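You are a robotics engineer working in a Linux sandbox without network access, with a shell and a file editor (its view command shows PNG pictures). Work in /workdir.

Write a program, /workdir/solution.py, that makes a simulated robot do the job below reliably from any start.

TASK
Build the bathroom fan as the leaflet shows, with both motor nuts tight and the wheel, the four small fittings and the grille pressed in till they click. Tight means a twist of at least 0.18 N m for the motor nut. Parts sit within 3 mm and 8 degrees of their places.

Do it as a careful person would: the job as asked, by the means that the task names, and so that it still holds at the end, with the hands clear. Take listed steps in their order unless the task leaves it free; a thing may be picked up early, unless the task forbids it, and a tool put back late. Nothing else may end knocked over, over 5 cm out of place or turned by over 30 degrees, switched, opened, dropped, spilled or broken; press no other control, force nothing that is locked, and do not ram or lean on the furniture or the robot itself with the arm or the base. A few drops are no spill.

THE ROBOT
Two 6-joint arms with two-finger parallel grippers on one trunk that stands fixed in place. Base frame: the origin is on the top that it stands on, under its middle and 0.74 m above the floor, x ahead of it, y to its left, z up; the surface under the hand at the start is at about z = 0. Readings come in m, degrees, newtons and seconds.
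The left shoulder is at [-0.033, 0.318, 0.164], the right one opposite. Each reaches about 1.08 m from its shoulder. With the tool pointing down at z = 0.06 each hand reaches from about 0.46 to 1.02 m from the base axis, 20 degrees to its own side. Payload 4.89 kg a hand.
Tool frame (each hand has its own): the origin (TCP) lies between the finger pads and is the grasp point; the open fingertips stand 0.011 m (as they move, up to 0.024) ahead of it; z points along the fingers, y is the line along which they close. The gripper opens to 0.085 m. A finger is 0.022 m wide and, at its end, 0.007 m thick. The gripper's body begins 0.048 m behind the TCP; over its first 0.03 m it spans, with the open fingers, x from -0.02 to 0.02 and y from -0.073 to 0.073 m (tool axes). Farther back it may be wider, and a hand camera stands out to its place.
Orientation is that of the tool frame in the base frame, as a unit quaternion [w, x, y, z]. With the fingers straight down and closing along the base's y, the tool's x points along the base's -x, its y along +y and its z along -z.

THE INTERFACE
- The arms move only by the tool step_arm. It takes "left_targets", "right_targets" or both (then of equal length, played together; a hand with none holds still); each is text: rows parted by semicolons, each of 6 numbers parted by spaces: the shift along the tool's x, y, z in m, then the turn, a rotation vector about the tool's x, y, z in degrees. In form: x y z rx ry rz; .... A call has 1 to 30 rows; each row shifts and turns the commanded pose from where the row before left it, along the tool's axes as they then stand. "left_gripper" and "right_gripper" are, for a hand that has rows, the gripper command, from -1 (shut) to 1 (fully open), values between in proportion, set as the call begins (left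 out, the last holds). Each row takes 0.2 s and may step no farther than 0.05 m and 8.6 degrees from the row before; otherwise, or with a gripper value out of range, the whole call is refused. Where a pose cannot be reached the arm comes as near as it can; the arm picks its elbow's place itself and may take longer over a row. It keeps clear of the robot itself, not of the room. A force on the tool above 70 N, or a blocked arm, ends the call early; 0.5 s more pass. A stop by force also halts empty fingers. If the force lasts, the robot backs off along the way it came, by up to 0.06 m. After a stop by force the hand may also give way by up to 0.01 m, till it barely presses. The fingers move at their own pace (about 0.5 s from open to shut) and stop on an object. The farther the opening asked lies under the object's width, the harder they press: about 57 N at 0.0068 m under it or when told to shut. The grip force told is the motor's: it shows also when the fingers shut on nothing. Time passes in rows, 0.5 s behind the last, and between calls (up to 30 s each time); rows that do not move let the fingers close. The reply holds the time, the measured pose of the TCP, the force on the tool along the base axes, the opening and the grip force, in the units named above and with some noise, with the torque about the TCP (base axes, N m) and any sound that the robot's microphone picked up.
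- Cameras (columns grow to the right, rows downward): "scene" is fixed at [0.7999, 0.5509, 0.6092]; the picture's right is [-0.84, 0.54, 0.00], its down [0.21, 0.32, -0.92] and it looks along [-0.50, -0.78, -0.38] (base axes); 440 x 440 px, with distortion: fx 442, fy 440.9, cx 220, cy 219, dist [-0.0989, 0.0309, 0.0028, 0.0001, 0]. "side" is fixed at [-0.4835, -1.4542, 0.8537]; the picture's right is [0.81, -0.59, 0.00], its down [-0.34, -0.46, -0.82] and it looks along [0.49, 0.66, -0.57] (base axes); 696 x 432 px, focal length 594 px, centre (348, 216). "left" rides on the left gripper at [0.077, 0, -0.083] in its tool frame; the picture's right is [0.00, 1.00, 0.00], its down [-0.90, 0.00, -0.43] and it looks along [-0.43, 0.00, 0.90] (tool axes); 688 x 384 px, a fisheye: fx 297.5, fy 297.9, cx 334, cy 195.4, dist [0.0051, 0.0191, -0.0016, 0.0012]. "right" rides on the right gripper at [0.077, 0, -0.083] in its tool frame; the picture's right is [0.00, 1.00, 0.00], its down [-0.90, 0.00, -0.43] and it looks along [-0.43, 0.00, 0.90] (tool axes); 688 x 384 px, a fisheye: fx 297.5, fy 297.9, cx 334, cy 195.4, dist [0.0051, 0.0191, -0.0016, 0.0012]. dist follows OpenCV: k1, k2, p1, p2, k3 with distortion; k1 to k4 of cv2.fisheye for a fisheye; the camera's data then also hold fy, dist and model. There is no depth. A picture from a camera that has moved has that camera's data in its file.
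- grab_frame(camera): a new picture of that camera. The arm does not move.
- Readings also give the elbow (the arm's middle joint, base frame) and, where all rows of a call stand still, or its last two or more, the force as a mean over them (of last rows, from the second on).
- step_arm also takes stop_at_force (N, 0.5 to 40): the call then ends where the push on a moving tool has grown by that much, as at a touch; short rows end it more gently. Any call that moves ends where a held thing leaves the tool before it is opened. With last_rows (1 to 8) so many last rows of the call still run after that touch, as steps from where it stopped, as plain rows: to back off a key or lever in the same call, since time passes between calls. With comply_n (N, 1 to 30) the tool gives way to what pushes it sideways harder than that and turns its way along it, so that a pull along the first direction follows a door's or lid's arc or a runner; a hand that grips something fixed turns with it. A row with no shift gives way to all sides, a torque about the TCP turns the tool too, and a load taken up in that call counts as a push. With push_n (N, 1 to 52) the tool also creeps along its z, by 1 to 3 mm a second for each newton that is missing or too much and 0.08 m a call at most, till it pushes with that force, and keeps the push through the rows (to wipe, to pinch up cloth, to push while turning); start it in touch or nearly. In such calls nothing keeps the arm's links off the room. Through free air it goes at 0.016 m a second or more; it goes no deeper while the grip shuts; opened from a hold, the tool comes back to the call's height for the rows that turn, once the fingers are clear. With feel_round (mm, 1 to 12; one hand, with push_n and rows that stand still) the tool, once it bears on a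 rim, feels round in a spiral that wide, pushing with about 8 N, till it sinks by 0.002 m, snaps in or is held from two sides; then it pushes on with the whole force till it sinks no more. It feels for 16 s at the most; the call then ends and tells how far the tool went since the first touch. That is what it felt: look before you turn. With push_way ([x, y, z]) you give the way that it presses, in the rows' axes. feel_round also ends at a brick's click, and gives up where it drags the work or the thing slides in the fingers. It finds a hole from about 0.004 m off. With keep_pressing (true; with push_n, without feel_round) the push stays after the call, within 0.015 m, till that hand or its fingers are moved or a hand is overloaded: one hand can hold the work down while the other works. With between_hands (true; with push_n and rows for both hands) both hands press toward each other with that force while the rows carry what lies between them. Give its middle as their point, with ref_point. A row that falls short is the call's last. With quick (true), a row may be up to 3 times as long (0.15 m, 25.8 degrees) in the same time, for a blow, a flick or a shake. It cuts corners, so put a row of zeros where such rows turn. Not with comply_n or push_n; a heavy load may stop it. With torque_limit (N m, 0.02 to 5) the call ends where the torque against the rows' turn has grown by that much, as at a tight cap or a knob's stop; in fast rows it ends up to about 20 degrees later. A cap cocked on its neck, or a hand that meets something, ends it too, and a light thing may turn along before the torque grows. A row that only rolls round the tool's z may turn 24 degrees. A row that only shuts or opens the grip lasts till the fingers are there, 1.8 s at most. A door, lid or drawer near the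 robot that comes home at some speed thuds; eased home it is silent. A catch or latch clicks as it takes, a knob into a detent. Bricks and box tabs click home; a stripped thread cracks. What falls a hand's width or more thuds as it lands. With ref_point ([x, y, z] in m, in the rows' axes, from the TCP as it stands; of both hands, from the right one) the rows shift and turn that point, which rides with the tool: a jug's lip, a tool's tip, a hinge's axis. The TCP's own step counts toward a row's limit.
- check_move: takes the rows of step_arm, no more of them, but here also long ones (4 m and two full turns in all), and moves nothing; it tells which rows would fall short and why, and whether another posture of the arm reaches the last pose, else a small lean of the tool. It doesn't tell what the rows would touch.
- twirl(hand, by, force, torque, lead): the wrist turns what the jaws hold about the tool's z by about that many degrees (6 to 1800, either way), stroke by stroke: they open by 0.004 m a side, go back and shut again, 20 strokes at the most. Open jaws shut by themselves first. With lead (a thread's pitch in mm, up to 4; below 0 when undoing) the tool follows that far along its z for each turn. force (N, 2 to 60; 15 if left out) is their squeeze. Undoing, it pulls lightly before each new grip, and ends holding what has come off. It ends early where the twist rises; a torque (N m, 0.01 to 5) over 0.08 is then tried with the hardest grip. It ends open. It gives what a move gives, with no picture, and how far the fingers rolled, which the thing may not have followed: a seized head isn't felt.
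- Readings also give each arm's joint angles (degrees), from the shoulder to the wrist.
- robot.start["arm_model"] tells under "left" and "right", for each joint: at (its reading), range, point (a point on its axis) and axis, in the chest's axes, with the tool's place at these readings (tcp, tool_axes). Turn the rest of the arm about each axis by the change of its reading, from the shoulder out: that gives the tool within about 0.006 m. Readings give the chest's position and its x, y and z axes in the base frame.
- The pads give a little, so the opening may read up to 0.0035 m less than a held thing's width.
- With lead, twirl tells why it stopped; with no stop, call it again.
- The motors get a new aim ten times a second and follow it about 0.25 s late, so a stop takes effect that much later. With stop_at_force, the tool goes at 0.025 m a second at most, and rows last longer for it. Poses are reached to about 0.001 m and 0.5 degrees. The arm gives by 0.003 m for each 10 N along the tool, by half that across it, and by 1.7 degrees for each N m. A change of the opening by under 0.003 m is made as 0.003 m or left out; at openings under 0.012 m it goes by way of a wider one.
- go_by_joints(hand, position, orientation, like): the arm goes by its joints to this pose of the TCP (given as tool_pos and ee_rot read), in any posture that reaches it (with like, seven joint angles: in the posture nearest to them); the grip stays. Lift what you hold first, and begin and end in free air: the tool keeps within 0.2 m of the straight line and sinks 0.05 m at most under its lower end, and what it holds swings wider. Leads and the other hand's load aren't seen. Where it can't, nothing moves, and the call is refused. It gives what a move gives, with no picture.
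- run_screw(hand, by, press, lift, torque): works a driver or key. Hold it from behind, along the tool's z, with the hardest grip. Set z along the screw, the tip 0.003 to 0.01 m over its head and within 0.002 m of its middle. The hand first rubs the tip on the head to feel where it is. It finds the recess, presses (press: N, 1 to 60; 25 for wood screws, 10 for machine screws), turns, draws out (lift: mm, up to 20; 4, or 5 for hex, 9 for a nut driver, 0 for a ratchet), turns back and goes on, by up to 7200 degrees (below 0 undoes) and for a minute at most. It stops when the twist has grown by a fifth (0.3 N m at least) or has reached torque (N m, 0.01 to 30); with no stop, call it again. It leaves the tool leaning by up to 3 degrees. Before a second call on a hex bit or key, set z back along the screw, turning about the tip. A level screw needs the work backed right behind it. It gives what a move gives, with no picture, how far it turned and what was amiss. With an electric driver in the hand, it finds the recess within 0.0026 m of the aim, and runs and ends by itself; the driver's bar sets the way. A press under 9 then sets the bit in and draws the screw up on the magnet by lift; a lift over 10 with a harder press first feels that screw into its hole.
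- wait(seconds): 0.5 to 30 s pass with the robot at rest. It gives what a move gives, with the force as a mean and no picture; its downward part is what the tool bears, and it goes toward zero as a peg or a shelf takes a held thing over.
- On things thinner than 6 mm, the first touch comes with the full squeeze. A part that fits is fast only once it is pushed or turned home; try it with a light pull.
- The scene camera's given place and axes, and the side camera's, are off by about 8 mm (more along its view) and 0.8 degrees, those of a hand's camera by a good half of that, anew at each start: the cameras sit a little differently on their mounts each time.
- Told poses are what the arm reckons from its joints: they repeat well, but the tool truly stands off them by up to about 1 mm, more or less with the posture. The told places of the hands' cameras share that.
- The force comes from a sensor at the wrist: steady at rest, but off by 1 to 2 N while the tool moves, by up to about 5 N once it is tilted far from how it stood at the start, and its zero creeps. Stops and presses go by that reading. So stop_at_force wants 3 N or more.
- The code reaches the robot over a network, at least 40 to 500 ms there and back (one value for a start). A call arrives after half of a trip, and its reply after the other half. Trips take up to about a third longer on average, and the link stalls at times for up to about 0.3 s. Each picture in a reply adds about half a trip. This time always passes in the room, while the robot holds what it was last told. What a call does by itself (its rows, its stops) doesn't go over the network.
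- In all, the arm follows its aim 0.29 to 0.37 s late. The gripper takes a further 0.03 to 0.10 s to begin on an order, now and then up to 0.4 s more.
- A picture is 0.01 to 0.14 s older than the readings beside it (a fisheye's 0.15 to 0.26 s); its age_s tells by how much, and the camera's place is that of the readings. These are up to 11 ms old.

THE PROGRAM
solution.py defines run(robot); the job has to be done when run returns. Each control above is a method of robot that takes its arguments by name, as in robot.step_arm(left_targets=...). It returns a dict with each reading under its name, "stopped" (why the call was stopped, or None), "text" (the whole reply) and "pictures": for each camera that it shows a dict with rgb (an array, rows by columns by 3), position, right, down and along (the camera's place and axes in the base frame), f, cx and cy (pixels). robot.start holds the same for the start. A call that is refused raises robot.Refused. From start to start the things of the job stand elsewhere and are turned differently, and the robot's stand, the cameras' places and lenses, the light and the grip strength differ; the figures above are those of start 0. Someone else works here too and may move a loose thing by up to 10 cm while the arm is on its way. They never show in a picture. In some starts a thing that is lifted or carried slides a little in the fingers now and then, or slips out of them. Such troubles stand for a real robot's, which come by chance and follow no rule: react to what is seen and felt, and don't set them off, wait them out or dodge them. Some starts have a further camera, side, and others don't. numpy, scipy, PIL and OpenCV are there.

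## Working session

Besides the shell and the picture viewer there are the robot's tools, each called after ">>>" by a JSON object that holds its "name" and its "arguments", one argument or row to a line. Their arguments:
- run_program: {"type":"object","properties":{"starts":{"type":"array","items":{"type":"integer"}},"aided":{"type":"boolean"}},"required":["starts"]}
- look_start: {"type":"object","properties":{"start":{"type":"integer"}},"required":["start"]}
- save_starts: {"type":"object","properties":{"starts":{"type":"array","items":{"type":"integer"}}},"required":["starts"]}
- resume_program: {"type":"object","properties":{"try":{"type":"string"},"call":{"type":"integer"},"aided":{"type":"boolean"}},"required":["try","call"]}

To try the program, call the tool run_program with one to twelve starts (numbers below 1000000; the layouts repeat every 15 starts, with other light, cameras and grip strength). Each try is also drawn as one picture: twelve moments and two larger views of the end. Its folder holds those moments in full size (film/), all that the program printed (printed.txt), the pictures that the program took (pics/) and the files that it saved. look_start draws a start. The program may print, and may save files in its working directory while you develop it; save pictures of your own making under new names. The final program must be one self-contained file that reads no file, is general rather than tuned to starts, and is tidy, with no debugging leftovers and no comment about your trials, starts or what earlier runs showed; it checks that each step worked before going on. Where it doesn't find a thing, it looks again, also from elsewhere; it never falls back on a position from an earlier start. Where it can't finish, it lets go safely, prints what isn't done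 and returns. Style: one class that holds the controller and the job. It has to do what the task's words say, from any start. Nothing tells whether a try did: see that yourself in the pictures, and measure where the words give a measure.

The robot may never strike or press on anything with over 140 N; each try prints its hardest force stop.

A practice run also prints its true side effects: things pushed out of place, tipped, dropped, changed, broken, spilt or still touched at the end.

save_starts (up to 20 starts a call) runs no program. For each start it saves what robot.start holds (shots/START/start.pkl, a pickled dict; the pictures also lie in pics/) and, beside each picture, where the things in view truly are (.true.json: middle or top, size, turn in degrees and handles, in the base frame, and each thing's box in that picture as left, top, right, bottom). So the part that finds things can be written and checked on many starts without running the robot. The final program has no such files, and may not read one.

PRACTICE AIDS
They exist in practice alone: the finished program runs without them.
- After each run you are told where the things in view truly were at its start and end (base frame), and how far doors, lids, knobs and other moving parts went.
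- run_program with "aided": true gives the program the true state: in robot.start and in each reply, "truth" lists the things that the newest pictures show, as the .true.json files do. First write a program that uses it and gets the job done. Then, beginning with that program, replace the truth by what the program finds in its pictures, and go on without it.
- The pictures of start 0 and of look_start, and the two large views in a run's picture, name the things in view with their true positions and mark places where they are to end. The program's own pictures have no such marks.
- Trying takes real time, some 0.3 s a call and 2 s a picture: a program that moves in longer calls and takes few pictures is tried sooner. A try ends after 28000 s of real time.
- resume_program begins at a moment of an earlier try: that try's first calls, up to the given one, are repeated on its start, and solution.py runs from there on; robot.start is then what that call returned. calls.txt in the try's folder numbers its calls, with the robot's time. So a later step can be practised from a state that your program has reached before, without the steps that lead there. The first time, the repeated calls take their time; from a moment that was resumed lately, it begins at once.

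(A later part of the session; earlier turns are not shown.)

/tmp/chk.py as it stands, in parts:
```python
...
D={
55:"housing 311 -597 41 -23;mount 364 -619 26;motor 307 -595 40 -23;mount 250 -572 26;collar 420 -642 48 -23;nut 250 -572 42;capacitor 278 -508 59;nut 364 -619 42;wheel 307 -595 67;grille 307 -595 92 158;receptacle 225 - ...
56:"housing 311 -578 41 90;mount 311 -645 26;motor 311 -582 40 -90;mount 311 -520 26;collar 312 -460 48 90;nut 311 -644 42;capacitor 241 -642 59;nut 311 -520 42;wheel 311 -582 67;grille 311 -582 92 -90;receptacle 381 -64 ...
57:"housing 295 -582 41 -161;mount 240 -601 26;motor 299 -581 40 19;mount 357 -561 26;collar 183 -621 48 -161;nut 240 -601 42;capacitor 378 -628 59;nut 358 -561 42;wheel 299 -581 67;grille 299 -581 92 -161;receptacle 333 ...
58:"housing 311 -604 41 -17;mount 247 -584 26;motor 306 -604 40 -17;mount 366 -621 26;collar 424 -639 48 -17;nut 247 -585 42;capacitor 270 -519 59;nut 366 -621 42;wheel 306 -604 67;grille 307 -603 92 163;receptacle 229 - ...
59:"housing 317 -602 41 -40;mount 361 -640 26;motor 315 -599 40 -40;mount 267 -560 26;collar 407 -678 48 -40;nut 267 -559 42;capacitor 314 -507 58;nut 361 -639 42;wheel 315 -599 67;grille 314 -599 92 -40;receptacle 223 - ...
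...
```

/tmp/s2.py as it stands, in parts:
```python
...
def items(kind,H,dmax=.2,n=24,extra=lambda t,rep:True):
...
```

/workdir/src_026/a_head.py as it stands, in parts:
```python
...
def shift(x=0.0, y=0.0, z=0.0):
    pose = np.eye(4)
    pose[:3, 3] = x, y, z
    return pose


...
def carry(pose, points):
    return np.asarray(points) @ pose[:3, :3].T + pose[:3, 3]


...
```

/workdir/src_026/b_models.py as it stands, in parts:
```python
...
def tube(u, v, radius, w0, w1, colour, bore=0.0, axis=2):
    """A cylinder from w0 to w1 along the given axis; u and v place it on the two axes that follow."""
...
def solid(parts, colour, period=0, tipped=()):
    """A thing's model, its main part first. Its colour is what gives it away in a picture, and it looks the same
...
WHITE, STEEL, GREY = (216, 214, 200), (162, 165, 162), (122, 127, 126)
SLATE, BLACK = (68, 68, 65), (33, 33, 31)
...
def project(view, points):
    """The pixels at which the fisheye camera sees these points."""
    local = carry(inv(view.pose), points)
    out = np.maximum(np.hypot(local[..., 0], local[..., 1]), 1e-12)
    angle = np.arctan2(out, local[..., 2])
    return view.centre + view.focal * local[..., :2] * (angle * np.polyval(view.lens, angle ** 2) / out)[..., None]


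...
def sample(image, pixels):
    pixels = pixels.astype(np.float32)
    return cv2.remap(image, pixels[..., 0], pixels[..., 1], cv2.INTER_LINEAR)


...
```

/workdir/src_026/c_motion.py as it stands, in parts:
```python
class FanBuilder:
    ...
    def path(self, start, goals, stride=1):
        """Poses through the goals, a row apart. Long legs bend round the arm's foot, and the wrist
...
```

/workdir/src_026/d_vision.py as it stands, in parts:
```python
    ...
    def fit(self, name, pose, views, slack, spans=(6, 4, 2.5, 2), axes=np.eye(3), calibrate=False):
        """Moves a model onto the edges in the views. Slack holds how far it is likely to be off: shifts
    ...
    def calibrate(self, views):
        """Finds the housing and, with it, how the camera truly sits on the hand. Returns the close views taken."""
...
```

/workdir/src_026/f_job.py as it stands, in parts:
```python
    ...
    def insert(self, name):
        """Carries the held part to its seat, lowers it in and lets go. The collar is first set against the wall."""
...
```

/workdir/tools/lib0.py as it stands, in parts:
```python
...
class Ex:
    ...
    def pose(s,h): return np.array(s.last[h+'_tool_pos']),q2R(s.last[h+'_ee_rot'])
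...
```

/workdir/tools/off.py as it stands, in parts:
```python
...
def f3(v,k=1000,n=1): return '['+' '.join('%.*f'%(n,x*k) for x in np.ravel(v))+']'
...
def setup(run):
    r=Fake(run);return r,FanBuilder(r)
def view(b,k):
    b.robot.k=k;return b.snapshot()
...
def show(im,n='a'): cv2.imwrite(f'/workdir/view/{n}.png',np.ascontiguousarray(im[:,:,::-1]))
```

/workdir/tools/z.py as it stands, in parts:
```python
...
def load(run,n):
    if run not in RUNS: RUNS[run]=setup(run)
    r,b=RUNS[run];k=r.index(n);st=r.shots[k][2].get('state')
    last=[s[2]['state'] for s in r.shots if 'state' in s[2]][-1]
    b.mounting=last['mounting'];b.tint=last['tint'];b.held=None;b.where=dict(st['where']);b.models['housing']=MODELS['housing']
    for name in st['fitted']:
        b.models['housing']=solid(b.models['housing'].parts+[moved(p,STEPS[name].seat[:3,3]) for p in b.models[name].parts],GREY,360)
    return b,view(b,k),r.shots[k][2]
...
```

View /tmp/ends.png

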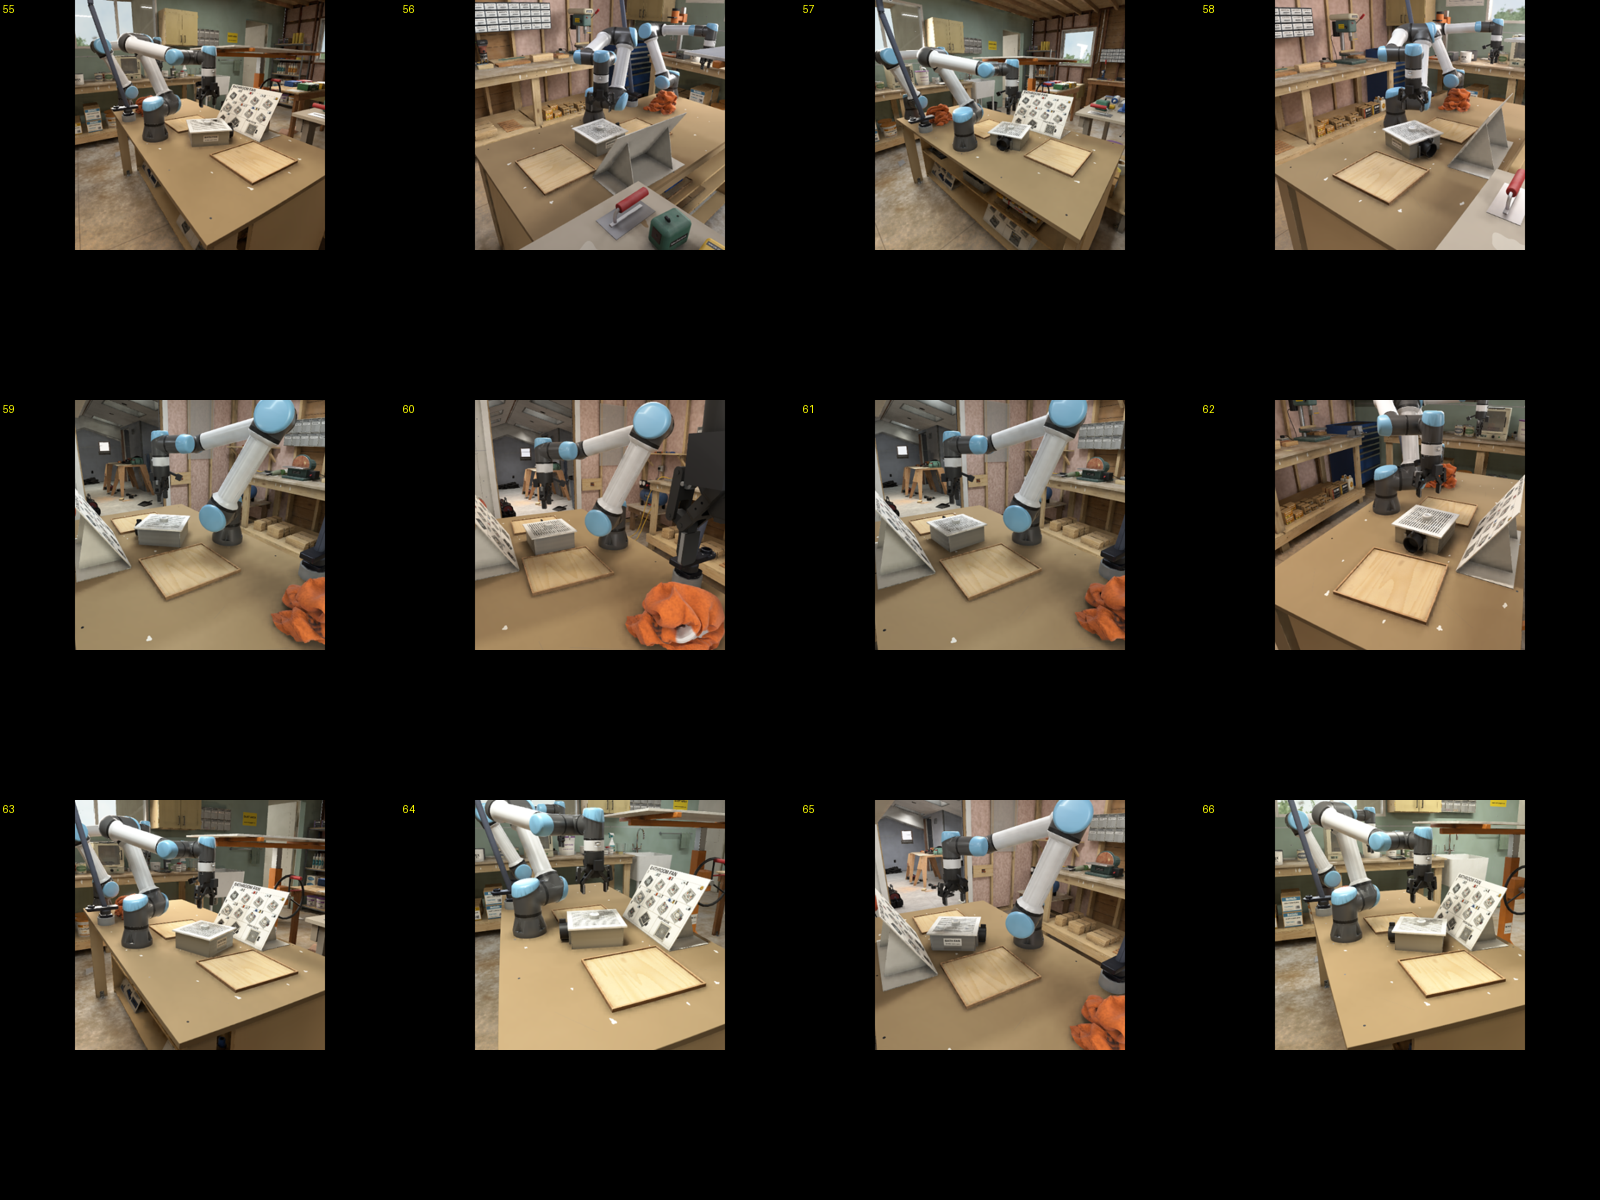

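View /tmp/inside.png

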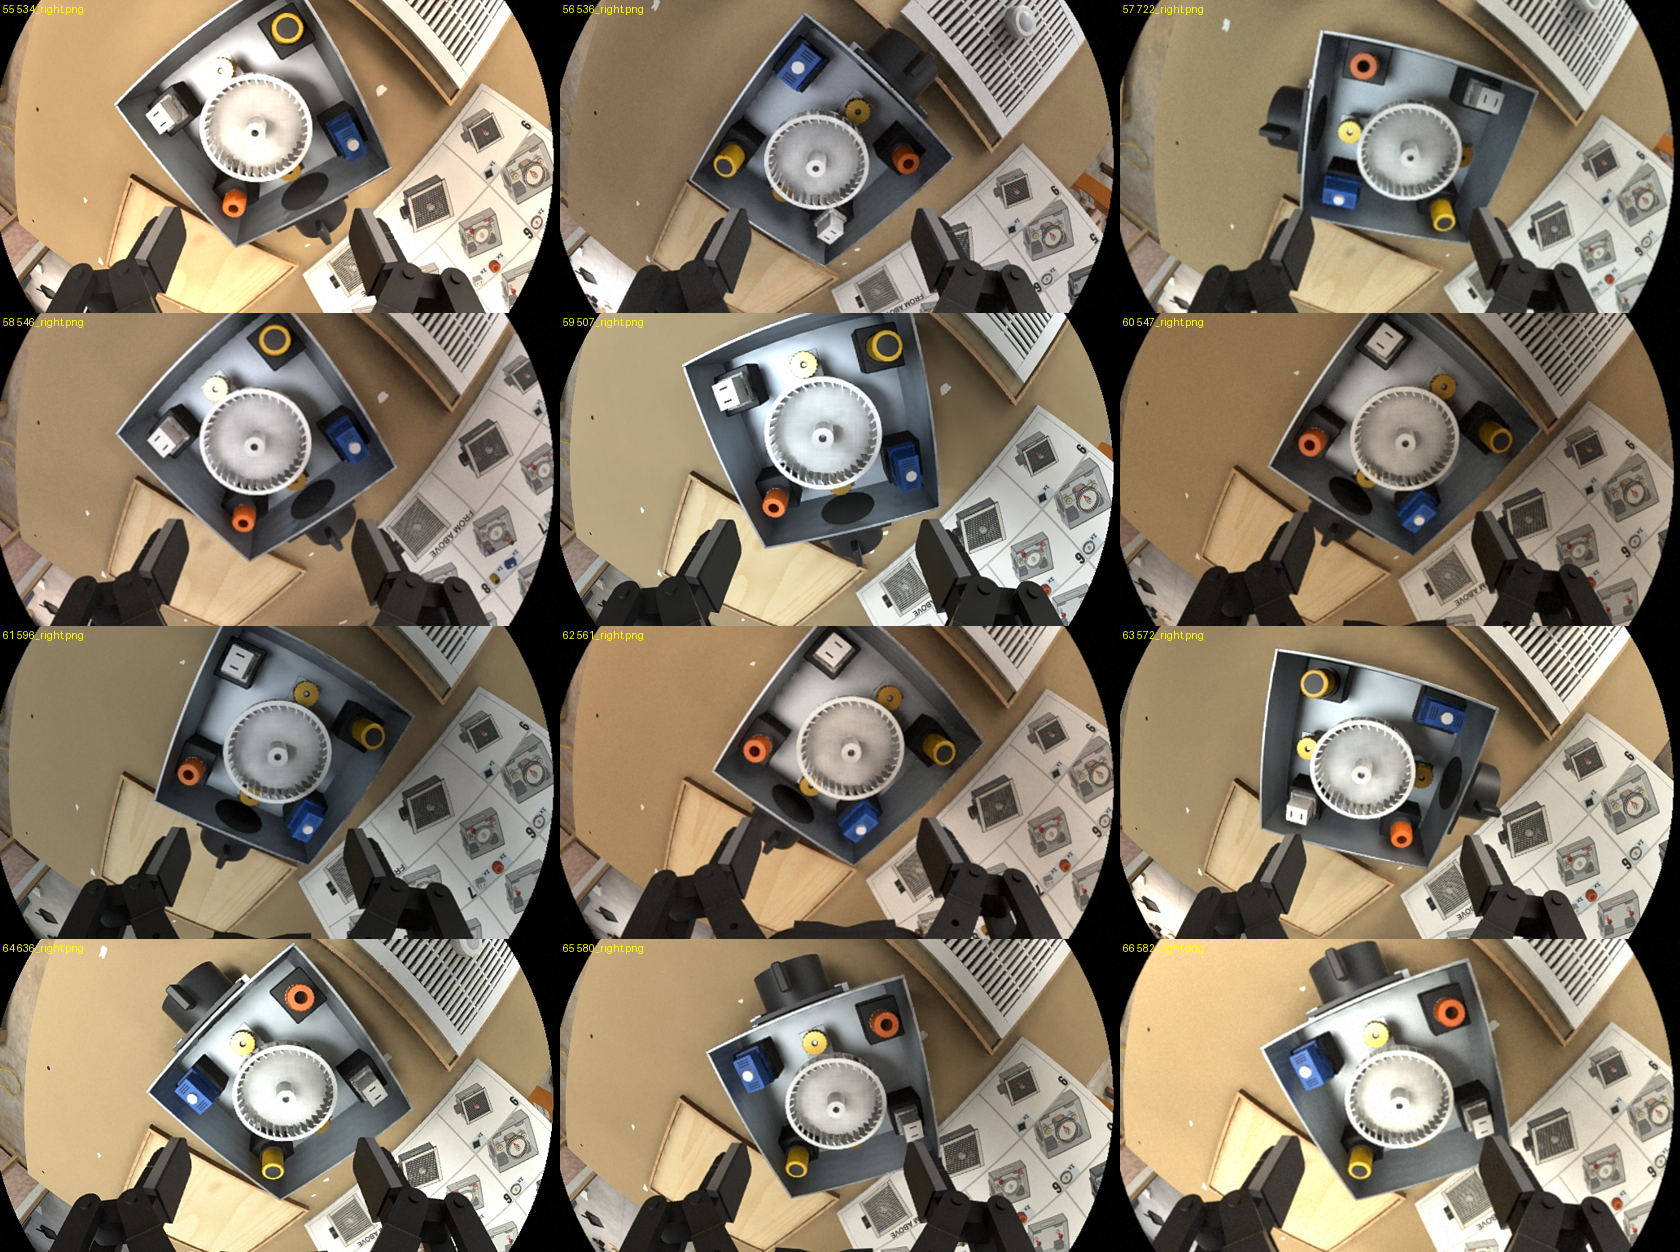

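```bash
cd /workdir; cat >> /tmp/chk.py <<'E'
print()
from collections import defaultdict
P=defaultdict(list)
for k,t in D.items():
    it=[(p.split()[0],np.array(p.split()[1:],float)) for p in t.split(';')];d=dict(it)
    # frame from the other three sockets' fittings and the wheel, which is finer than the rounded housing yaw
    A=np.array([d[n][:2] for n in('gland','receptacle','sensor','wheel')]);B=np.array([(60,-70),(-60,-70),(60,70),(0,0)],float)
    U,_,V=np.linalg.svd((A-A.mean(0)).T@(B-B.mean(0)));R=U@V
    c=(d['capacitor'][:2]-A.mean(0))@R+B.mean(0);P['c'].append(c);print(k,c.round(1),'rest resid',np.abs((A-A.mean(0))@R+B.mean(0)-B).max().round(1))
print(np.mean(P['c'],0).round(2),np.std(P['c'],0).round(2))
E
python3 /tmp/chk.py | tail -n 14; python3 - <<'E'
import json,glob
for f in sorted(glob.glob('/workdir/shots/0/pics/*.true.json'))[:4]:
    d=json.load(open(f));d=d['things'] if isinstance(d,dict) else d
    for t in d:
        if 'housing' in t['name'] or 'capac' in t['name']: print(f[-22:],t)
E
```

```text
55 [-60.3  69.6] rest resid 0.5
56 [-60.  70.] rest resid 0.0
57 [-59.4  70.1] rest resid 0.4
58 [-59.3  70.1] rest resid 1.0
59 [-59.4  70.2] rest resid 0.6
60 [-59.8  71. ] rest resid 0.5
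61 [-59.7  70.5] rest resid 0.8
62 [-59.5  70.2] rest resid 0.6
63 [-59.9  70.1] rest resid 0.7
64 [-60.2  71. ] rest resid 1.0
65 [-60.1  70. ] rest resid 0.4
66 [-59.3  70.2] rest resid 0.4
[-59.75  70.24] [0.34 0.37]
ics/000_left.true.json {'name': 'fan housing', 'centre': [0.35, -0.568, 0.041], 'size': [0.209, 0.19, 0.082], 'yaw': -86.0, 'tilt': 0, 'foot_top_z': [0.0, 0.082], 'box': [-16, 35, 122, 191]}
ics/000_left.true.json {'name': 'motor capacitor', 'centre': [0.308, -0.976, 0.019], 'size': [0.025, 0.025, 0.037], 'yaw': -60.0, 'tilt': 90, 'foot_top_z': [0.006, 0.031]}
cs/000_right.true.json {'name': 'fan housing', 'centre': [0.35, -0.568, 0.041], 'size': [0.209, 0.19, 0.082], 'yaw': -86.0, 'tilt': 0, 'foot_top_z': [0.0, 0.082], 'box': [464, 142, 597, 273]}
cs/000_right.true.json {'name': 'motor capacitor', 'centre': [0.308, -0.976, 0.019], 'size': [0.025, 0.025, 0.037], 'yaw': -60.0, 'tilt': 90, 'foot_top_z': [0.006, 0.031], 'box': [280, 168, 308, 191]}
cs/000_scene.true.json {'name': 'fan housing', 'centre': [0.35, -0.568, 0.041], 'size': [0.209, 0.19, 0.082], 'yaw': -86.0, 'tilt': 0, 'foot_top_z': [0.0, 0.082], 'box': [98, 214, 188, 279]}
cs/000_scene.true.json {'name': 'motor capacitor', 'centre': [0.308, -0.976, 0.019], 'size': [0.025, 0.025, 0.037], 'yaw': -60.0, 'tilt': 90, 'foot_top_z': [0.006, 0.031], 'box': [103, 203, 114, 209]}
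ics/000_side.true.json {'name': 'fan housing', 'centre': [0.35, -0.568, 0.041], 'size': [0.209, 0.19, 0.082], 'yaw': -86.0, 'tilt': 0, 'foot_top_z': [0.0, 0.082], 'box': [349, 167, 462, 256]}
ics/000_side.true.json {'name': 'motor capacitor', 'centre': [0.308, -0.976, 0.019], 'size': [0.025, 0.025, 0.037], 'yaw': -60.0, 'tilt': 90, 'foot_top_z': [0.006, 0.031], 'box': [514, 308, 535, 325]}
```

```bash
cd /workdir; cat tools/off.py; cat tools/t_cal.py | head -30; grep -n "capacitor" runs/025_start4[2-5]/log.txt | head -30; grep -n -A32 "===== capacitor" runs/025_start42/log.txt | cut -c1-220
```

```text
"""offline harness: replays stored pictures through the program's vision"""
import sys,glob,pickle,time,numpy as np,cv2
import os
os.system("rm -f /workdir/view/a.png")
src=''.join(open(f).read() for f in sorted(glob.glob('/workdir/'+os.environ.get('SRC','src')+'/*.py')))
exec(compile(src,'sol','exec'),globals())
time=Record(sleep=lambda s:0,time=time.time)
def f3(v,k=1000,n=1): return '['+' '.join('%.*f'%(n,x*k) for x in np.ravel(v))+']'
class Fake:
    def __init__(s,run):
        s.shots=[x for x in pickle.load(open(glob.glob(f'/workdir/runs/{run}/shots.pkl')[0] if glob.glob(f'/workdir/runs/{run}/shots.pkl') else glob.glob(f'/workdir/runs/{run}*/shots.pkl')[0],'rb'))]
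        s.start={**s.shots[0][2],'pictures':{'right':s.shots[0][1]}}; s.k=0
    def grab_frame(s,camera):
        n,p,r=s.shots[s.k]; return {**r,'pictures':{'right':p}}
    def index(s,n): return [x[0] for x in s.shots].index(str(n))
FanBuilder.trace=lambda *a:0
def setup(run):
    r=Fake(run);return r,FanBuilder(r)
def view(b,k):
    b.robot.k=k;return b.snapshot()
KIND={'fan housing':'housing','motor mount':'mount','fan motor':'motor','duct collar':'collar','motor nut':'nut','motor capacitor':'capacitor','blower wheel':'wheel','fan grille':'grille','fan receptacle':'receptacle','cable gland':'gland','humidity sensor':'sensor','fan parts board':'board','fan grille board':'board'}
def truths(r,ks=None):
    out=[]
    for k,(n,p,rep) in enumerate(r.shots):
        if ks is not None and k not in ks: continue
        for t in rep.get('truth',[]):
            if t['name'] in KIND and not any(o['name']==t['name'] and norm(np.subtract(o['centre'],t['centre']))<.008 for o in out): out.append({**t,'kind':KIND[t['name']]})
    return out
def tpose(t):
    m=MODELS[t['kind']];return shift(*t['centre'])@turn(z=t['yaw'])@shift(*-m.centre)
def overlay(b,v,names=None,z=2,mask=True):
    im=cv2.resize(np.clip(255*(v.image/255)**.8,0,255).astype(np.uint8),None,fx=z,fy=z,interpolation=cv2.INTER_CUBIC)
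    if mask: im[cv2.morphologyEx(cv2.resize(v.clear,None,fx=z,fy=z,interpolation=0),cv2.MORPH_GRADIENT,np.ones((2,2)))>0]=(0,255,255)
    for n in names or b.where:
        e=expected_edges(v,b.models[n],b.where[n],b.scene(n))
        if len(e.points)==0: continue
        o,w=match_edges(v,e,2)
        for u,oo,ww in zip(e.pixels,o,w): cv2.circle(im,tuple((((u+.5)*z-.5)*8).round().astype(int).tolist()),8,(0,255,0) if abs(oo)<1.1 and ww>.15 else (255,0,255),-1,cv2.LINE_AA,3)
    return im
def show(im,n='a'): cv2.imwrite(f'/workdir/view/{n}.png',np.ascontiguousarray(im[:,:,::-1]))
import sys;sys.path.insert(0,'/workdir/tools')
from off import *
for run in sys.argv[1:]:
  try:
    r,b=setup(run);L=[]
    b.trace=lambda w,v,p:L.append('%.2f'%v)
    V=[view(b,k) for k in range(5)]
    if len(r.shots)<10: print(run,'short');continue
    b.look_into_housing=lambda:[view(b,k) for k in range(5,9)]
    c=b.calibrate(V)
    t=[t for t in truths(r,range(9)) if t['kind']=='housing']
    print(run,L,'yaw err %.1f'%wrap(bearing(b.where['housing'][:3,0])-t[0]['yaw']) if t else '',flush=True)
  except Exception as e: print(run,'EXC',repr(e))
runs/025_start42/log.txt:48:   >> capacitor 0 [354.9 -991.8 18.6] tilt 90 yaw 159.9 | err [-0.1 1.2 -0.4] tilt 90 yaw -3.0
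runs/025_start42/log.txt:614:===== capacitor cpu 130
runs/025_start42/log.txt:619:   >> capacitor 0.8892 [356.5 -993.0 18.6] tilt 90 yaw -22.3 | err [-0.5 1.0 -0.4] tilt 90 yaw -22.0
runs/025_start42/log.txt:624:   >> capacitor 0.7315 [356.2 -993.8 18.6] tilt 90 yaw -22.1 | err [-0.8 0.2 -0.4] tilt 90 yaw -22.0
runs/025_start42/log.txt:629:   >> capacitor 0.7188 [356.0 -994.6 18.6] tilt 90 yaw -22.2 | err [-1.0 -0.6 -0.4] tilt 90 yaw -22.0
runs/025_start42/log.txt:648:   >> capacitor 0.9273 [343.2 -940.1 24.5] tilt 0 yaw 180.0 | err [-0.8 -0.1 -0.5] tilt 0 yaw 79.0
runs/025_start43/log.txt:46:   >> capacitor 0 [325.1 -981.2 24.5] tilt 0 yaw -180.0 | err [0.1 0.8 -0.5] tilt 0 yaw -90.0
runs/025_start43/log.txt:560:===== capacitor cpu 131
runs/025_start43/log.txt:565:   >> capacitor 0.9481 [325.1 -981.2 24.5] tilt 0 yaw 180.0 | err [0.1 0.8 -0.5] tilt 0 yaw -90.0
runs/025_start44/log.txt:46:   >> capacitor 0 [324.3 -982.1 24.5] tilt 0 yaw -180.0 | err [-0.7 -0.1 -0.5] tilt 0 yaw -90.0
runs/025_start44/log.txt:540:===== capacitor cpu 94
runs/025_start44/log.txt:545:   >> capacitor 0.8857 [324.5 -981.4 24.5] tilt 0 yaw 180.0 | err [-0.5 0.6 -0.5] tilt 0 yaw -90.0
runs/025_start44/log.txt:558:   >> capacitor TROUBLE it has left the fingers 0 
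runs/025_start44/log.txt:566:   >> capacitor sought 0.8925 [345.0 -941.3 24.5] tilt 0 yaw 180.0 | err [-1.0 -0.3 -0.5] tilt 0 yaw -95.0
runs/025_start44/log.txt:567:   >> capacitor seated -0.3633 [309.7 -500.4 60.3] tilt 0 yaw -39.9 | err [-36.3 440.6 35.3] tilt 0 yaw -95.0
runs/025_start44/log.txt:572:   >> capacitor 0.9331 [345.0 -941.1 24.5] tilt 0 yaw 180.0 | err [-1.0 -0.1 -0.5] tilt 0 yaw -95.0
runs/025_start45/log.txt:46:   >> capacitor 0 [306.6 -976.6 18.6] tilt 90 yaw -151.4 | err [-1.4 -0.6 -0.4] tilt 90 yaw -60.0
runs/025_start45/log.txt:637:===== capacitor cpu 137
runs/025_start45/log.txt:642:   >> capacitor 0.7888 [308.4 -973.2 18.6] tilt 90 yaw -151.5 | err [-1.6 1.8 -0.4] tilt 90 yaw 29.0
runs/025_start45/log.txt:647:   >> capacitor 0.6882 [310.3 -976.8 18.6] tilt 90 yaw 28.2 | err [0.3 -1.8 -0.4] tilt 90 yaw 29.0
runs/025_start45/log.txt:652:   >> capacitor 0.716 [309.5 -975.4 18.6] tilt 90 yaw -151.9 | err [-0.5 -0.4 -0.4] tilt 90 yaw 29.0
runs/025_start45/log.txt:658:   >> capacitor 0.7268 [308.1 -973.1 18.6] tilt 90 yaw -151.7 | err [-1.9 1.9 -0.4] tilt 90 yaw 29.0
runs/025_start45/log.txt:678:   >> capacitor 0.9175 [315.6 -925.2 24.5] tilt 0 yaw 180.0 | err [-0.4 -0.2 -0.5] tilt 0 yaw -79.0
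614:===== capacitor cpu 130
615-487 check every row is in reach
616-488 check every row is in reach
617-489 t848 R x11 {'right_gripper': -0.129} [356.6 -978.1 86.7] yaw -110.4 z[-0.00 -0.61 -0.79] F [0.2 0.4 -1.8] Tz -0.05 g 36.7/0
618-490 pic right 
619-   >> capacitor 0.8892 [356.5 -993.0 18.6] tilt 90 yaw -22.3 | err [-0.5 1.0 -0.4] tilt 90 yaw -22.0
620-491 check every row is in reach
621-492 t850 R x2  [356.9 -978.4 152.1] yaw -110.2 z[-0.00 -0.61 -0.79] F [-0.2 0.3 -2.2] Tz -0.04 g 36.7/0
622-493 t857 R x27 {'right_gripper': 1.0} [354.9 -1001.0 146.9] yaw 90.0 z[0.00 0.18 -0.98] F [-0.3 0.1 -0.1] Tz -0.01 g 84.8/0
623-494 pic right 
624-   >> capacitor 0.7315 [356.2 -993.8 18.6] tilt 90 yaw -22.1 | err [-0.8 0.2 -0.4] tilt 90 yaw -22.0
625-495 check every row is in reach
626-496 check every row is in reach
627-497 t867 R x29 {'right_gripper': -0.129} [350.5 -1009.2 81.6] yaw -112.2 z[0.29 0.71 -0.64] F [-0.4 -0.8 0.3] Tz 0.04 g 37.2/0
628-498 pic right 
629-   >> capacitor 0.7188 [356.0 -994.6 18.6] tilt 90 yaw -22.2 | err [-1.0 -0.6 -0.4] tilt 90 yaw -22.0
630-499 check every row is in reach
631-500 check every row is in reach
632-501 t872 R x1 {'right_gripper': -0.129} [350.1 -1009.7 81.6] yaw -112.2 z[0.29 0.71 -0.64] F [-0.4 -0.4 0.4] Tz 0.01 g 37.2/0
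633-502 t876 R x2 {'stop_at_force': 6} [350.5 -1009.0 31.0] yaw -112.2 z[0.29 0.71 -0.64] F [-1.0 -0.3 0.6] Tz -0.03 g 37.2/0
634-503 t877 R x1 {'right_gripper': -0.6} [350.5 -1009.0 31.2] yaw -112.2 z[0.29 0.71 -0.64] F [-0.7 -0.3 0.7] Tz -0.01 g 24.4/33
635-504 pic right 
636-   >> load 0.8448 [355.5 -994.6 17.1] tilt 90 yaw -22.1 slid [-1.0 -0.8 0.0] | err [-1.5 -0.6 -0.9] tilt 90 yaw -22.0
637-505 t879 R x1 {'stop_at_force': 12} [350.2 -1008.8 39.3] yaw -112.2 z[0.29 0.71 -0.64] F [-0.3 -0.5 0.1] Tz 0.03 g 24.4/34
638-506 t880 R x3  [350.3 -1009.5 147.2] yaw -112.2 z[0.29 0.71 -0.64] F [-0.7 -0.3 0.0] Tz -0.03 g 24.4/34
639-507 check every row is in reach
640-508 t885 R x14  [343.7 -926.7 65.0] yaw -89.9 z[-0.00 -0.64 -0.77] F [0.1 0.3 -2.4] Tz -0.03 g 24.4/34
641-509 t887 R x1 {'stop_at_force': 3.5} [343.6 -927.2 41.1] yaw -90.0 z[-0.00 -0.64 -0.77] F [0.2 -0.2 -0.9] Tz -0.06 g 24.4/34 stopped in row 1 (right hand): TOUCH
642-510 t889 R x1 {'right_gripper': -0.224} [343.6 -927.2 41.1] yaw -90.0 z[-0.00 -0.64 -0.77] F [0.3 -0.1 -1.8] Tz -0.07 g 33.1/0
643-511 t890 R x3  [342.7 -927.2 147.1] yaw -89.8 z[0.00 -0.64 -0.77] F [0.0 -0.3 -2.6] Tz -0.05 g 33.1/0
644-512 check every row is in reach
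645-513 check every row is in reach
646-514 t894 R x8 {'right_gripper': -0.129} [343.7 -940.1 93.9] yaw -75.2 z[-0.00 0.00 -1.00] F [-0.6 -0.1 -0.1] Tz -0.01 g 37.2/0
```

```bash
cd /workdir; for k in 42 43 44 45 46; do sed -n '/===== capacitor/,/===== collar/p' runs/025_start$k/log.txt | tail -n 18 | cut -c1-200; echo; done
cat > tools/t_sock.py <<'E'
"""where are the sockets? ring-only fits and a rectified top view"""
import sys;sys.path.insert(0,'/workdir/tools')
from off import *
tiles=[]
for run in sys.argv[1:]:
    r,b=setup(run);b.trace=lambda *a:0
    V=[view(b,k) for k in range(5)];b.look_into_housing=lambda:[view(b,k) for k in range(5,9)]
    C=b.calibrate(V);H=b.where['housing'];full=b.models['housing'];out=[]
    for (x,y),ring in (((-60,70),tube(0,0,16.2,40,49,BLACK,bore=13)),((60,-70),tube(0,0,12.6,46,49,WHITE,bore=8.5))):
        b.models['ring']=solid([ring],BLACK);parts=[p for p in full.parts if not(p.round and norm((p.low+p.high)[:2]*500-(x,y))<4)]
        b.models['housing']=solid(parts,GREY,360)
        f=b.fit('ring',H@shift(x/1e3,(y+np.sign(y))/1e3),C,(3,3,0,0,0,0),(4,3,2,2));out.append(f3((inv(H)@f.pose)[:2,3])+' %.2f'%f.share)
    print(run,out,flush=True)
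    g=np.arange(-30,30,.2)/1e3;X,Y=np.meshgrid(g-.06,g[::-1]+.07);P=carry(H,np.dstack([X,Y,X*0+.049]))
    v=min(C,key=lambda v:norm((v.pose[:3,3]-P[150,150])[:2]))
    im=np.clip(255*(sample(v.image,project(v,P))/110)**.7,0,255).astype(np.uint8)
    for dy,c in((0,(0,255,0)),(2,(255,0,0))):
        for a in range(0,360,15): cv2.circle(im,(int(150+81*np.cos(np.radians(a))),int(150-5*dy+81*np.sin(np.radians(a)))),1,c,-1)
    tiles.append(im)
show(np.vstack([np.hstack(tiles[:3]),np.hstack(tiles[3:6])]))
E
OMP_NUM_THREADS=1 python3 tools/t_sock.py 025_start42 025_start43 025_start44 025_start45 025_start46 025_start47
```

```text
   >> load 0.9237 [374.6 -628.8 76.2] tilt 1 yaw -175.9 slid [-0.0 -1.0 -0.0] | err [-0.4 -0.8 0.2] tilt 0 yaw 83.0
   >> housing 0.7544 [291.2 -581.8 41.0] tilt 0 yaw -160.9 | err [-1.8 0.2 0.0] tilt 0 yaw -161.0
529 t914 R x1  [374.5 -627.7 93.1] yaw -70.9 z[0.00 -0.00 -1.00] F [-0.1 0.0 -0.9] Tz -0.01 g 24.8/38
530 t915 R x1 {'stop_at_force': 5} [375.6 -627.2 84.8] yaw -70.9 z[0.00 -0.00 -1.00] F [0.9 0.1 -5.1] Tz -0.01 g 24.8/38 stopped in row 1 (right hand): TOUCH
531 t917 R x4 {'push_n': 9, 'push_way': [0.0005, 0.0001, 1.0]} [375.4 -627.7 83.9] yaw -70.9 z[0.00 -0.00 -1.00] F [-2.3 2.7 6.1] Tz -0.01 g 24.8/38
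532 t931 R x3 {'push_n': 20, 'push_way': [0.0005, 0.0001, 1.0], 'feel_round': 4} [377.8 -623.2 78.6] yaw -70.0 z[-0.01 -0.00 -1.00] F [-0.5 -0.1 -0.2] Tz -0.01 g 24.8/38 the right tool went since the 
   >> left 0.0003464 
533 t932 R x1 {'right_gripper': -0.224} [377.8 -623.2 78.6] yaw -70.0 z[-0.01 -0.00 -1.00] F [-0.4 -0.2 -0.8] Tz -0.02 g 33.1/0
534 check every row is in reach
535 t934 R x2  [376.0 -628.3 109.3] yaw -70.0 z[-0.01 -0.00 -1.00] F [-0.1 0.4 -0.6] Tz -0.03 g 33.1/0
536 t935 R x1 {'right_gripper': -0.812} [376.1 -628.5 109.3] yaw -70.0 z[-0.01 -0.00 -1.00] F [-0.1 0.3 -0.6] Tz -0.04 g 8.9/0
537 t936 R x1 {'stop_at_force': 5} [376.3 -628.8 101.1] yaw -70.0 z[-0.01 0.00 -1.00] F [-0.1 -0.1 0.6] Tz 0.00 g 8.9/0 stopped in row 1 (right hand): TOUCH
   >> touch -0.0003749 
538 t939 R x5 {'push_n': 20, 'push_way': [0.0, -0.0, 1.0]} [376.5 -629.2 100.1] yaw -69.9 z[-0.00 0.00 -1.00] F [-1.1 2.2 18.3] Tz -0.04 g 8.9/0
   >> pressed -0.001375 
539 t940 R x2  [375.7 -628.5 114.1] yaw -69.9 z[-0.00 0.00 -1.00] F [-0.3 0.0 -0.3] Tz -0.03 g 7.9/0 stopped in row 1 (right hand): the held thing left the tool; the commanded pose is now the measured
540 t941 R x1  [375.6 -628.4 145.6] yaw -69.9 z[-0.00 0.00 -1.00] F [-0.3 0.0 -0.7] Tz -0.04 g 7.9/0
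===== collar cpu 139

453 t755 R x2 {'stop_at_force': 7} [272.5 -512.5 94.1] yaw -106.8 z[0.00 0.01 -1.00] F [0.3 1.2 1.5] Tz 0.01 g 24.7/31
454 pic right 
   >> load 0.9821 [272.5 -512.5 74.9] tilt 0 yaw 163.1 slid [1.1 -0.6 -0.4] | err [-0.5 0.5 -0.1] tilt 0 yaw -107.0
   >> housing 0.8057 [314.2 -601.2 41.0] tilt 0 yaw -16.7 | err [0.2 0.8 0.0] tilt 0 yaw -17.0
455 t757 R x1 {'stop_at_force': 5} [272.8 -513.0 88.4] yaw -106.8 z[0.00 0.00 -1.00] F [0.4 0.9 2.9] Tz 0.03 g 24.7/31 stopped in row 1 (right hand): TOUCH
456 t759 R x4 {'push_n': 9, 'push_way': [-0.0056, 0.0027, 1.0]} [272.8 -513.1 88.4] yaw -106.8 z[0.00 0.01 -1.00] F [-1.4 2.6 8.1] Tz 0.04 g 24.7/32
457 t764 R x3 {'push_n': 20, 'push_way': [-0.0056, 0.0027, 1.0], 'feel_round': 4} [272.2 -516.6 77.4] yaw -107.0 z[-0.01 -0.02 -1.00] F [0.7 1.5 3.3] Tz -0.01 g 24.7/31 the right tool went since the f
   >> left -0.0004631 
458 t766 R x1 {'right_gripper': -0.224} [272.1 -516.4 78.4] yaw -107.0 z[-0.01 -0.02 -1.00] F [0.0 1.1 1.4] Tz -0.01 g 33.4/0
459 check every row is in reach
460 t767 R x2  [273.4 -513.1 110.2] yaw -107.0 z[-0.00 0.00 -1.00] F [-0.3 0.9 1.5] Tz 0.01 g 33.4/0
461 t768 R x1 {'right_gripper': -0.812} [273.3 -513.0 110.1] yaw -107.0 z[-0.00 0.00 -1.00] F [-0.1 0.5 1.5] Tz 0.00 g 7.2/0
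462 t770 R x1 {'stop_at_force': 5} [273.4 -513.5 101.1] yaw -107.0 z[-0.00 0.00 -1.00] F [-0.5 1.5 2.6] Tz 0.02 g 7.2/0 stopped in row 1 (right hand): TOUCH
   >> touch -0.0003749 
463 t772 R x5 {'push_n': 20, 'push_way': [0.0, 0.0, 1.0]} [273.6 -513.6 101.0] yaw -107.0 z[-0.00 0.00 -1.00] F [-4.0 6.7 21.9] Tz 0.02 g 7.6/2
   >> pressed -0.0004749 
464 t773 R x2  [273.3 -513.2 145.9] yaw -107.0 z[-0.00 0.00 -1.00] F [-0.1 1.0 1.2] Tz -0.02 g 7.2/0
===== collar cpu 133

   >> housing 0.7575 [313.5 -597.5 41.0] tilt 0 yaw -40.0 | err [-0.5 -0.5 0.0] tilt 0 yaw -40.0
459 t783 R x1  [309.4 -501.2 93.8] yaw -130.2 z[0.00 0.00 -1.00] F [-0.7 0.3 0.2] Tz -0.01 g 24.8/56
460 t784 R x1  [309.7 -502.6 92.6] yaw -129.7 z[0.00 0.00 -1.00] F [-0.8 0.0 0.9] Tz -0.01 g 24.8/56
461 t785 R x1  [310.2 -501.8 93.8] yaw -129.7 z[0.00 0.00 -1.00] F [-0.8 -0.6 0.5] Tz 0.02 g 24.8/56
462 t786 R x1 {'stop_at_force': 5} [309.8 -502.1 87.8] yaw -129.7 z[0.00 0.00 -1.00] F [-0.7 -0.8 0.3] Tz 0.03 g 24.8/56 stopped in row 1 (right hand): TOUCH
463 t788 R x4 {'push_n': 9, 'push_way': [-0.0049, 0.0018, 1.0]} [309.4 -502.5 86.6] yaw -130.1 z[-0.00 0.01 -1.00] F [-3.9 -1.5 6.4] Tz 0.02 g 24.8/56
464 t792 R x3 {'push_n': 20, 'push_way': [-0.0049, 0.0018, 1.0], 'feel_round': 4} [308.5 -502.7 78.2] yaw -130.1 z[0.02 0.01 -1.00] F [-0.2 0.0 1.6] Tz 0.06 g 24.8/56 the right tool went since the fir
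   >> left 1.473e-05 
465 t794 R x1 {'right_gripper': -0.224} [308.5 -502.7 78.2] yaw -130.1 z[0.02 0.01 -1.00] F [-0.4 0.4 0.9] Tz 0.01 g 33.2/0
466 check every row is in reach
467 t795 R x2  [308.4 -502.6 146.5] yaw -129.9 z[0.02 0.01 -1.00] F [-0.1 0.1 0.5] Tz 0.02 g 33.2/0
468 t799 R x15 {'right_gripper': -0.812} [310.6 -501.1 110.3] yaw -39.8 z[-0.00 0.01 -1.00] F [-0.6 -0.5 0.4] Tz -0.02 g 8.4/0
469 t801 R x1 {'stop_at_force': 5} [310.9 -500.6 101.4] yaw -39.9 z[-0.00 0.01 -1.00] F [0.0 0.1 1.2] Tz 0.03 g 8.4/0 stopped in row 1 (right hand): TOUCH
   >> touch -7.486e-05 
470 t803 R x5 {'push_n': 20, 'push_way': [0.0, -0.0, 1.0]} [310.9 -500.9 101.2] yaw -39.9 z[-0.00 0.01 -1.00] F [-2.6 6.1 18.4] Tz 0.02 g 8.8/1
   >> pressed -0.0002749 
471 t804 R x2  [310.9 -501.0 144.7] yaw -39.9 z[-0.00 0.00 -1.00] F [-0.1 0.0 -0.4] Tz 0.00 g 8.4/0
===== collar cpu 98

546 pic right 
   >> load 0.884 [414.7 -499.9 75.1] tilt 0 yaw -101.4 slid [0.4 0.0 -0.5] | err [-0.3 0.1 0.1] tilt 0 yaw 0.0
   >> housing 0.7171 [346.8 -569.4 41.0] tilt 0 yaw -86.2 | err [-1.2 -1.4 0.0] tilt 0 yaw -86.0
547 t842 R x1  [414.5 -500.8 93.3] yaw 3.6 z[-0.00 0.00 -1.00] F [0.2 -0.6 1.0] Tz -0.01 g 25.0/33
548 t843 R x1 {'stop_at_force': 5} [415.0 -500.4 87.3] yaw 3.6 z[-0.00 0.00 -1.00] F [-1.6 0.4 -0.6] Tz 0.00 g 25.0/33 stopped in row 1 (right hand): TOUCH
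549 t844 R x4 {'push_n': 9, 'push_way': [-0.0032, -0.0015, 1.0]} [414.9 -500.4 86.8] yaw 3.6 z[-0.00 0.00 -1.00] F [-3.5 1.4 8.6] Tz 0.01 g 25.0/33
550 t851 R x3 {'push_n': 20, 'push_way': [-0.0032, -0.0015, 1.0], 'feel_round': 4} [415.0 -500.3 77.7] yaw 3.6 z[0.00 -0.01 -1.00] F [-0.1 0.0 1.8] Tz 0.01 g 25.0/34 the right tool went since the firs
   >> left -0.0002736 
551 t852 R x1 {'right_gripper': -0.224} [414.9 -500.3 77.7] yaw 3.6 z[0.00 -0.01 -1.00] F [-0.4 -0.1 0.5] Tz 0.00 g 33.6/0
552 check every row is in reach
553 t853 R x3  [414.3 -500.2 109.7] yaw -11.4 z[0.00 0.00 -1.00] F [0.0 0.0 -0.4] Tz -0.04 g 33.6/0
554 t854 R x1 {'right_gripper': -0.812} [414.3 -500.2 109.6] yaw -11.4 z[0.00 0.00 -1.00] F [0.0 0.1 -0.2] Tz -0.04 g 9.0/0
555 t856 R x1 {'stop_at_force': 5} [414.5 -500.2 101.2] yaw -11.4 z[0.00 0.00 -1.00] F [-0.7 0.3 1.2] Tz -0.02 g 9.0/0 stopped in row 1 (right hand): TOUCH
   >> touch -0.0002749 
556 t858 R x5 {'push_n': 20, 'push_way': [0.0, 0.0, 1.0]} [414.6 -500.3 101.0] yaw -11.4 z[0.00 0.00 -1.00] F [-4.2 2.6 19.2] Tz -0.02 g 9.0/0
   >> pressed -0.0004749 
557 t859 R x2  [414.3 -499.9 143.4] yaw -11.4 z[0.00 0.00 -1.00] F [-0.6 -0.2 -0.2] Tz -0.04 g 9.0/0
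===== collar cpu 149

478 pic right 
   >> load 0.9107 [416.6 -540.5 74.2] tilt 0 yaw -81.9 slid [-0.0 -0.0 -0.2] | err [-0.4 0.5 0.2] tilt 0 yaw -32.0
   >> housing 0.7553 [355.9 -615.2 41.0] tilt 0 yaw -81.8 | err [-0.1 -1.2 0.0] tilt 0 yaw -82.0
479 t816 R x1  [418.5 -540.8 92.4] yaw 8.1 z[-0.00 0.00 -1.00] F [-0.8 0.4 1.5] Tz -0.02 g 24.8/37
480 t817 R x1 {'stop_at_force': 5} [418.4 -540.4 86.1] yaw 8.1 z[-0.00 0.00 -1.00] F [-0.6 -0.6 -0.1] Tz -0.02 g 24.8/36 stopped in row 1 (right hand): TOUCH
481 t819 R x4 {'push_n': 9, 'push_way': [-0.0007, -0.0006, 1.0]} [418.6 -540.7 84.1] yaw 8.1 z[-0.00 0.00 -1.00] F [-1.9 1.0 5.9] Tz 0.01 g 24.8/37
482 t823 R x3 {'push_n': 20, 'push_way': [-0.0007, -0.0006, 1.0], 'feel_round': 4} [417.9 -540.3 78.2] yaw 8.6 z[0.01 -0.00 -1.00] F [0.5 -0.5 2.3] Tz 0.01 g 24.8/37 the right tool went since the firs
   >> left 0.0001877 
483 t824 R x1 {'right_gripper': -0.224} [417.9 -540.2 78.1] yaw 8.6 z[0.01 -0.00 -1.00] F [0.2 -0.7 1.5] Tz 0.02 g 33.2/0
484 check every row is in reach
485 t826 R x3  [417.7 -541.0 110.2] yaw -6.3 z[-0.00 -0.01 -1.00] F [0.9 -0.4 1.7] Tz -0.02 g 33.2/0
486 t827 R x1 {'right_gripper': -0.812} [417.6 -541.1 110.3] yaw -6.4 z[-0.00 -0.01 -1.00] F [0.8 -0.1 1.2] Tz -0.02 g 8.8/0
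487 t829 R x1 {'stop_at_force': 5} [417.8 -541.3 101.0] yaw -6.4 z[-0.00 -0.01 -1.00] F [0.1 -0.6 3.0] Tz -0.03 g 8.8/0 stopped in row 1 (right hand): TOUCH
   >> touch -0.0004749 
488 t830 R x5 {'push_n': 20, 'push_way': [0.0, 0.0, 1.0]} [417.8 -541.4 100.8] yaw -6.4 z[-0.00 -0.00 -1.00] F [-4.5 1.7 21.5] Tz -0.02 g 8.8/0
   >> pressed -0.0006749 
489 t832 R x2  [417.4 -541.4 145.4] yaw -6.4 z[-0.00 -0.01 -1.00] F [-0.5 -0.2 1.0] Tz -0.01 g 8.8/0
===== collar cpu 127

025_start42 ['[-60.2 70.4] 0.92', '[60.3 -70.3] 0.92']
025_start43 ['[-60.3 70.5] 0.80', '[60.3 -70.3] 0.90']
025_start44 ['[-60.2 70.3] 0.78', '[60.3 -70.3] 0.88']
025_start45 ['[-60.2 70.1] 0.59', '[60.3 -70.4] 0.91']
025_start46 ['[-60.2 70.4] 0.70', '[60.3 -70.4] 0.85']
025_start47 ['[-60.2 70.4] 0.75', '[60.4 -70.4] 0.84']
```

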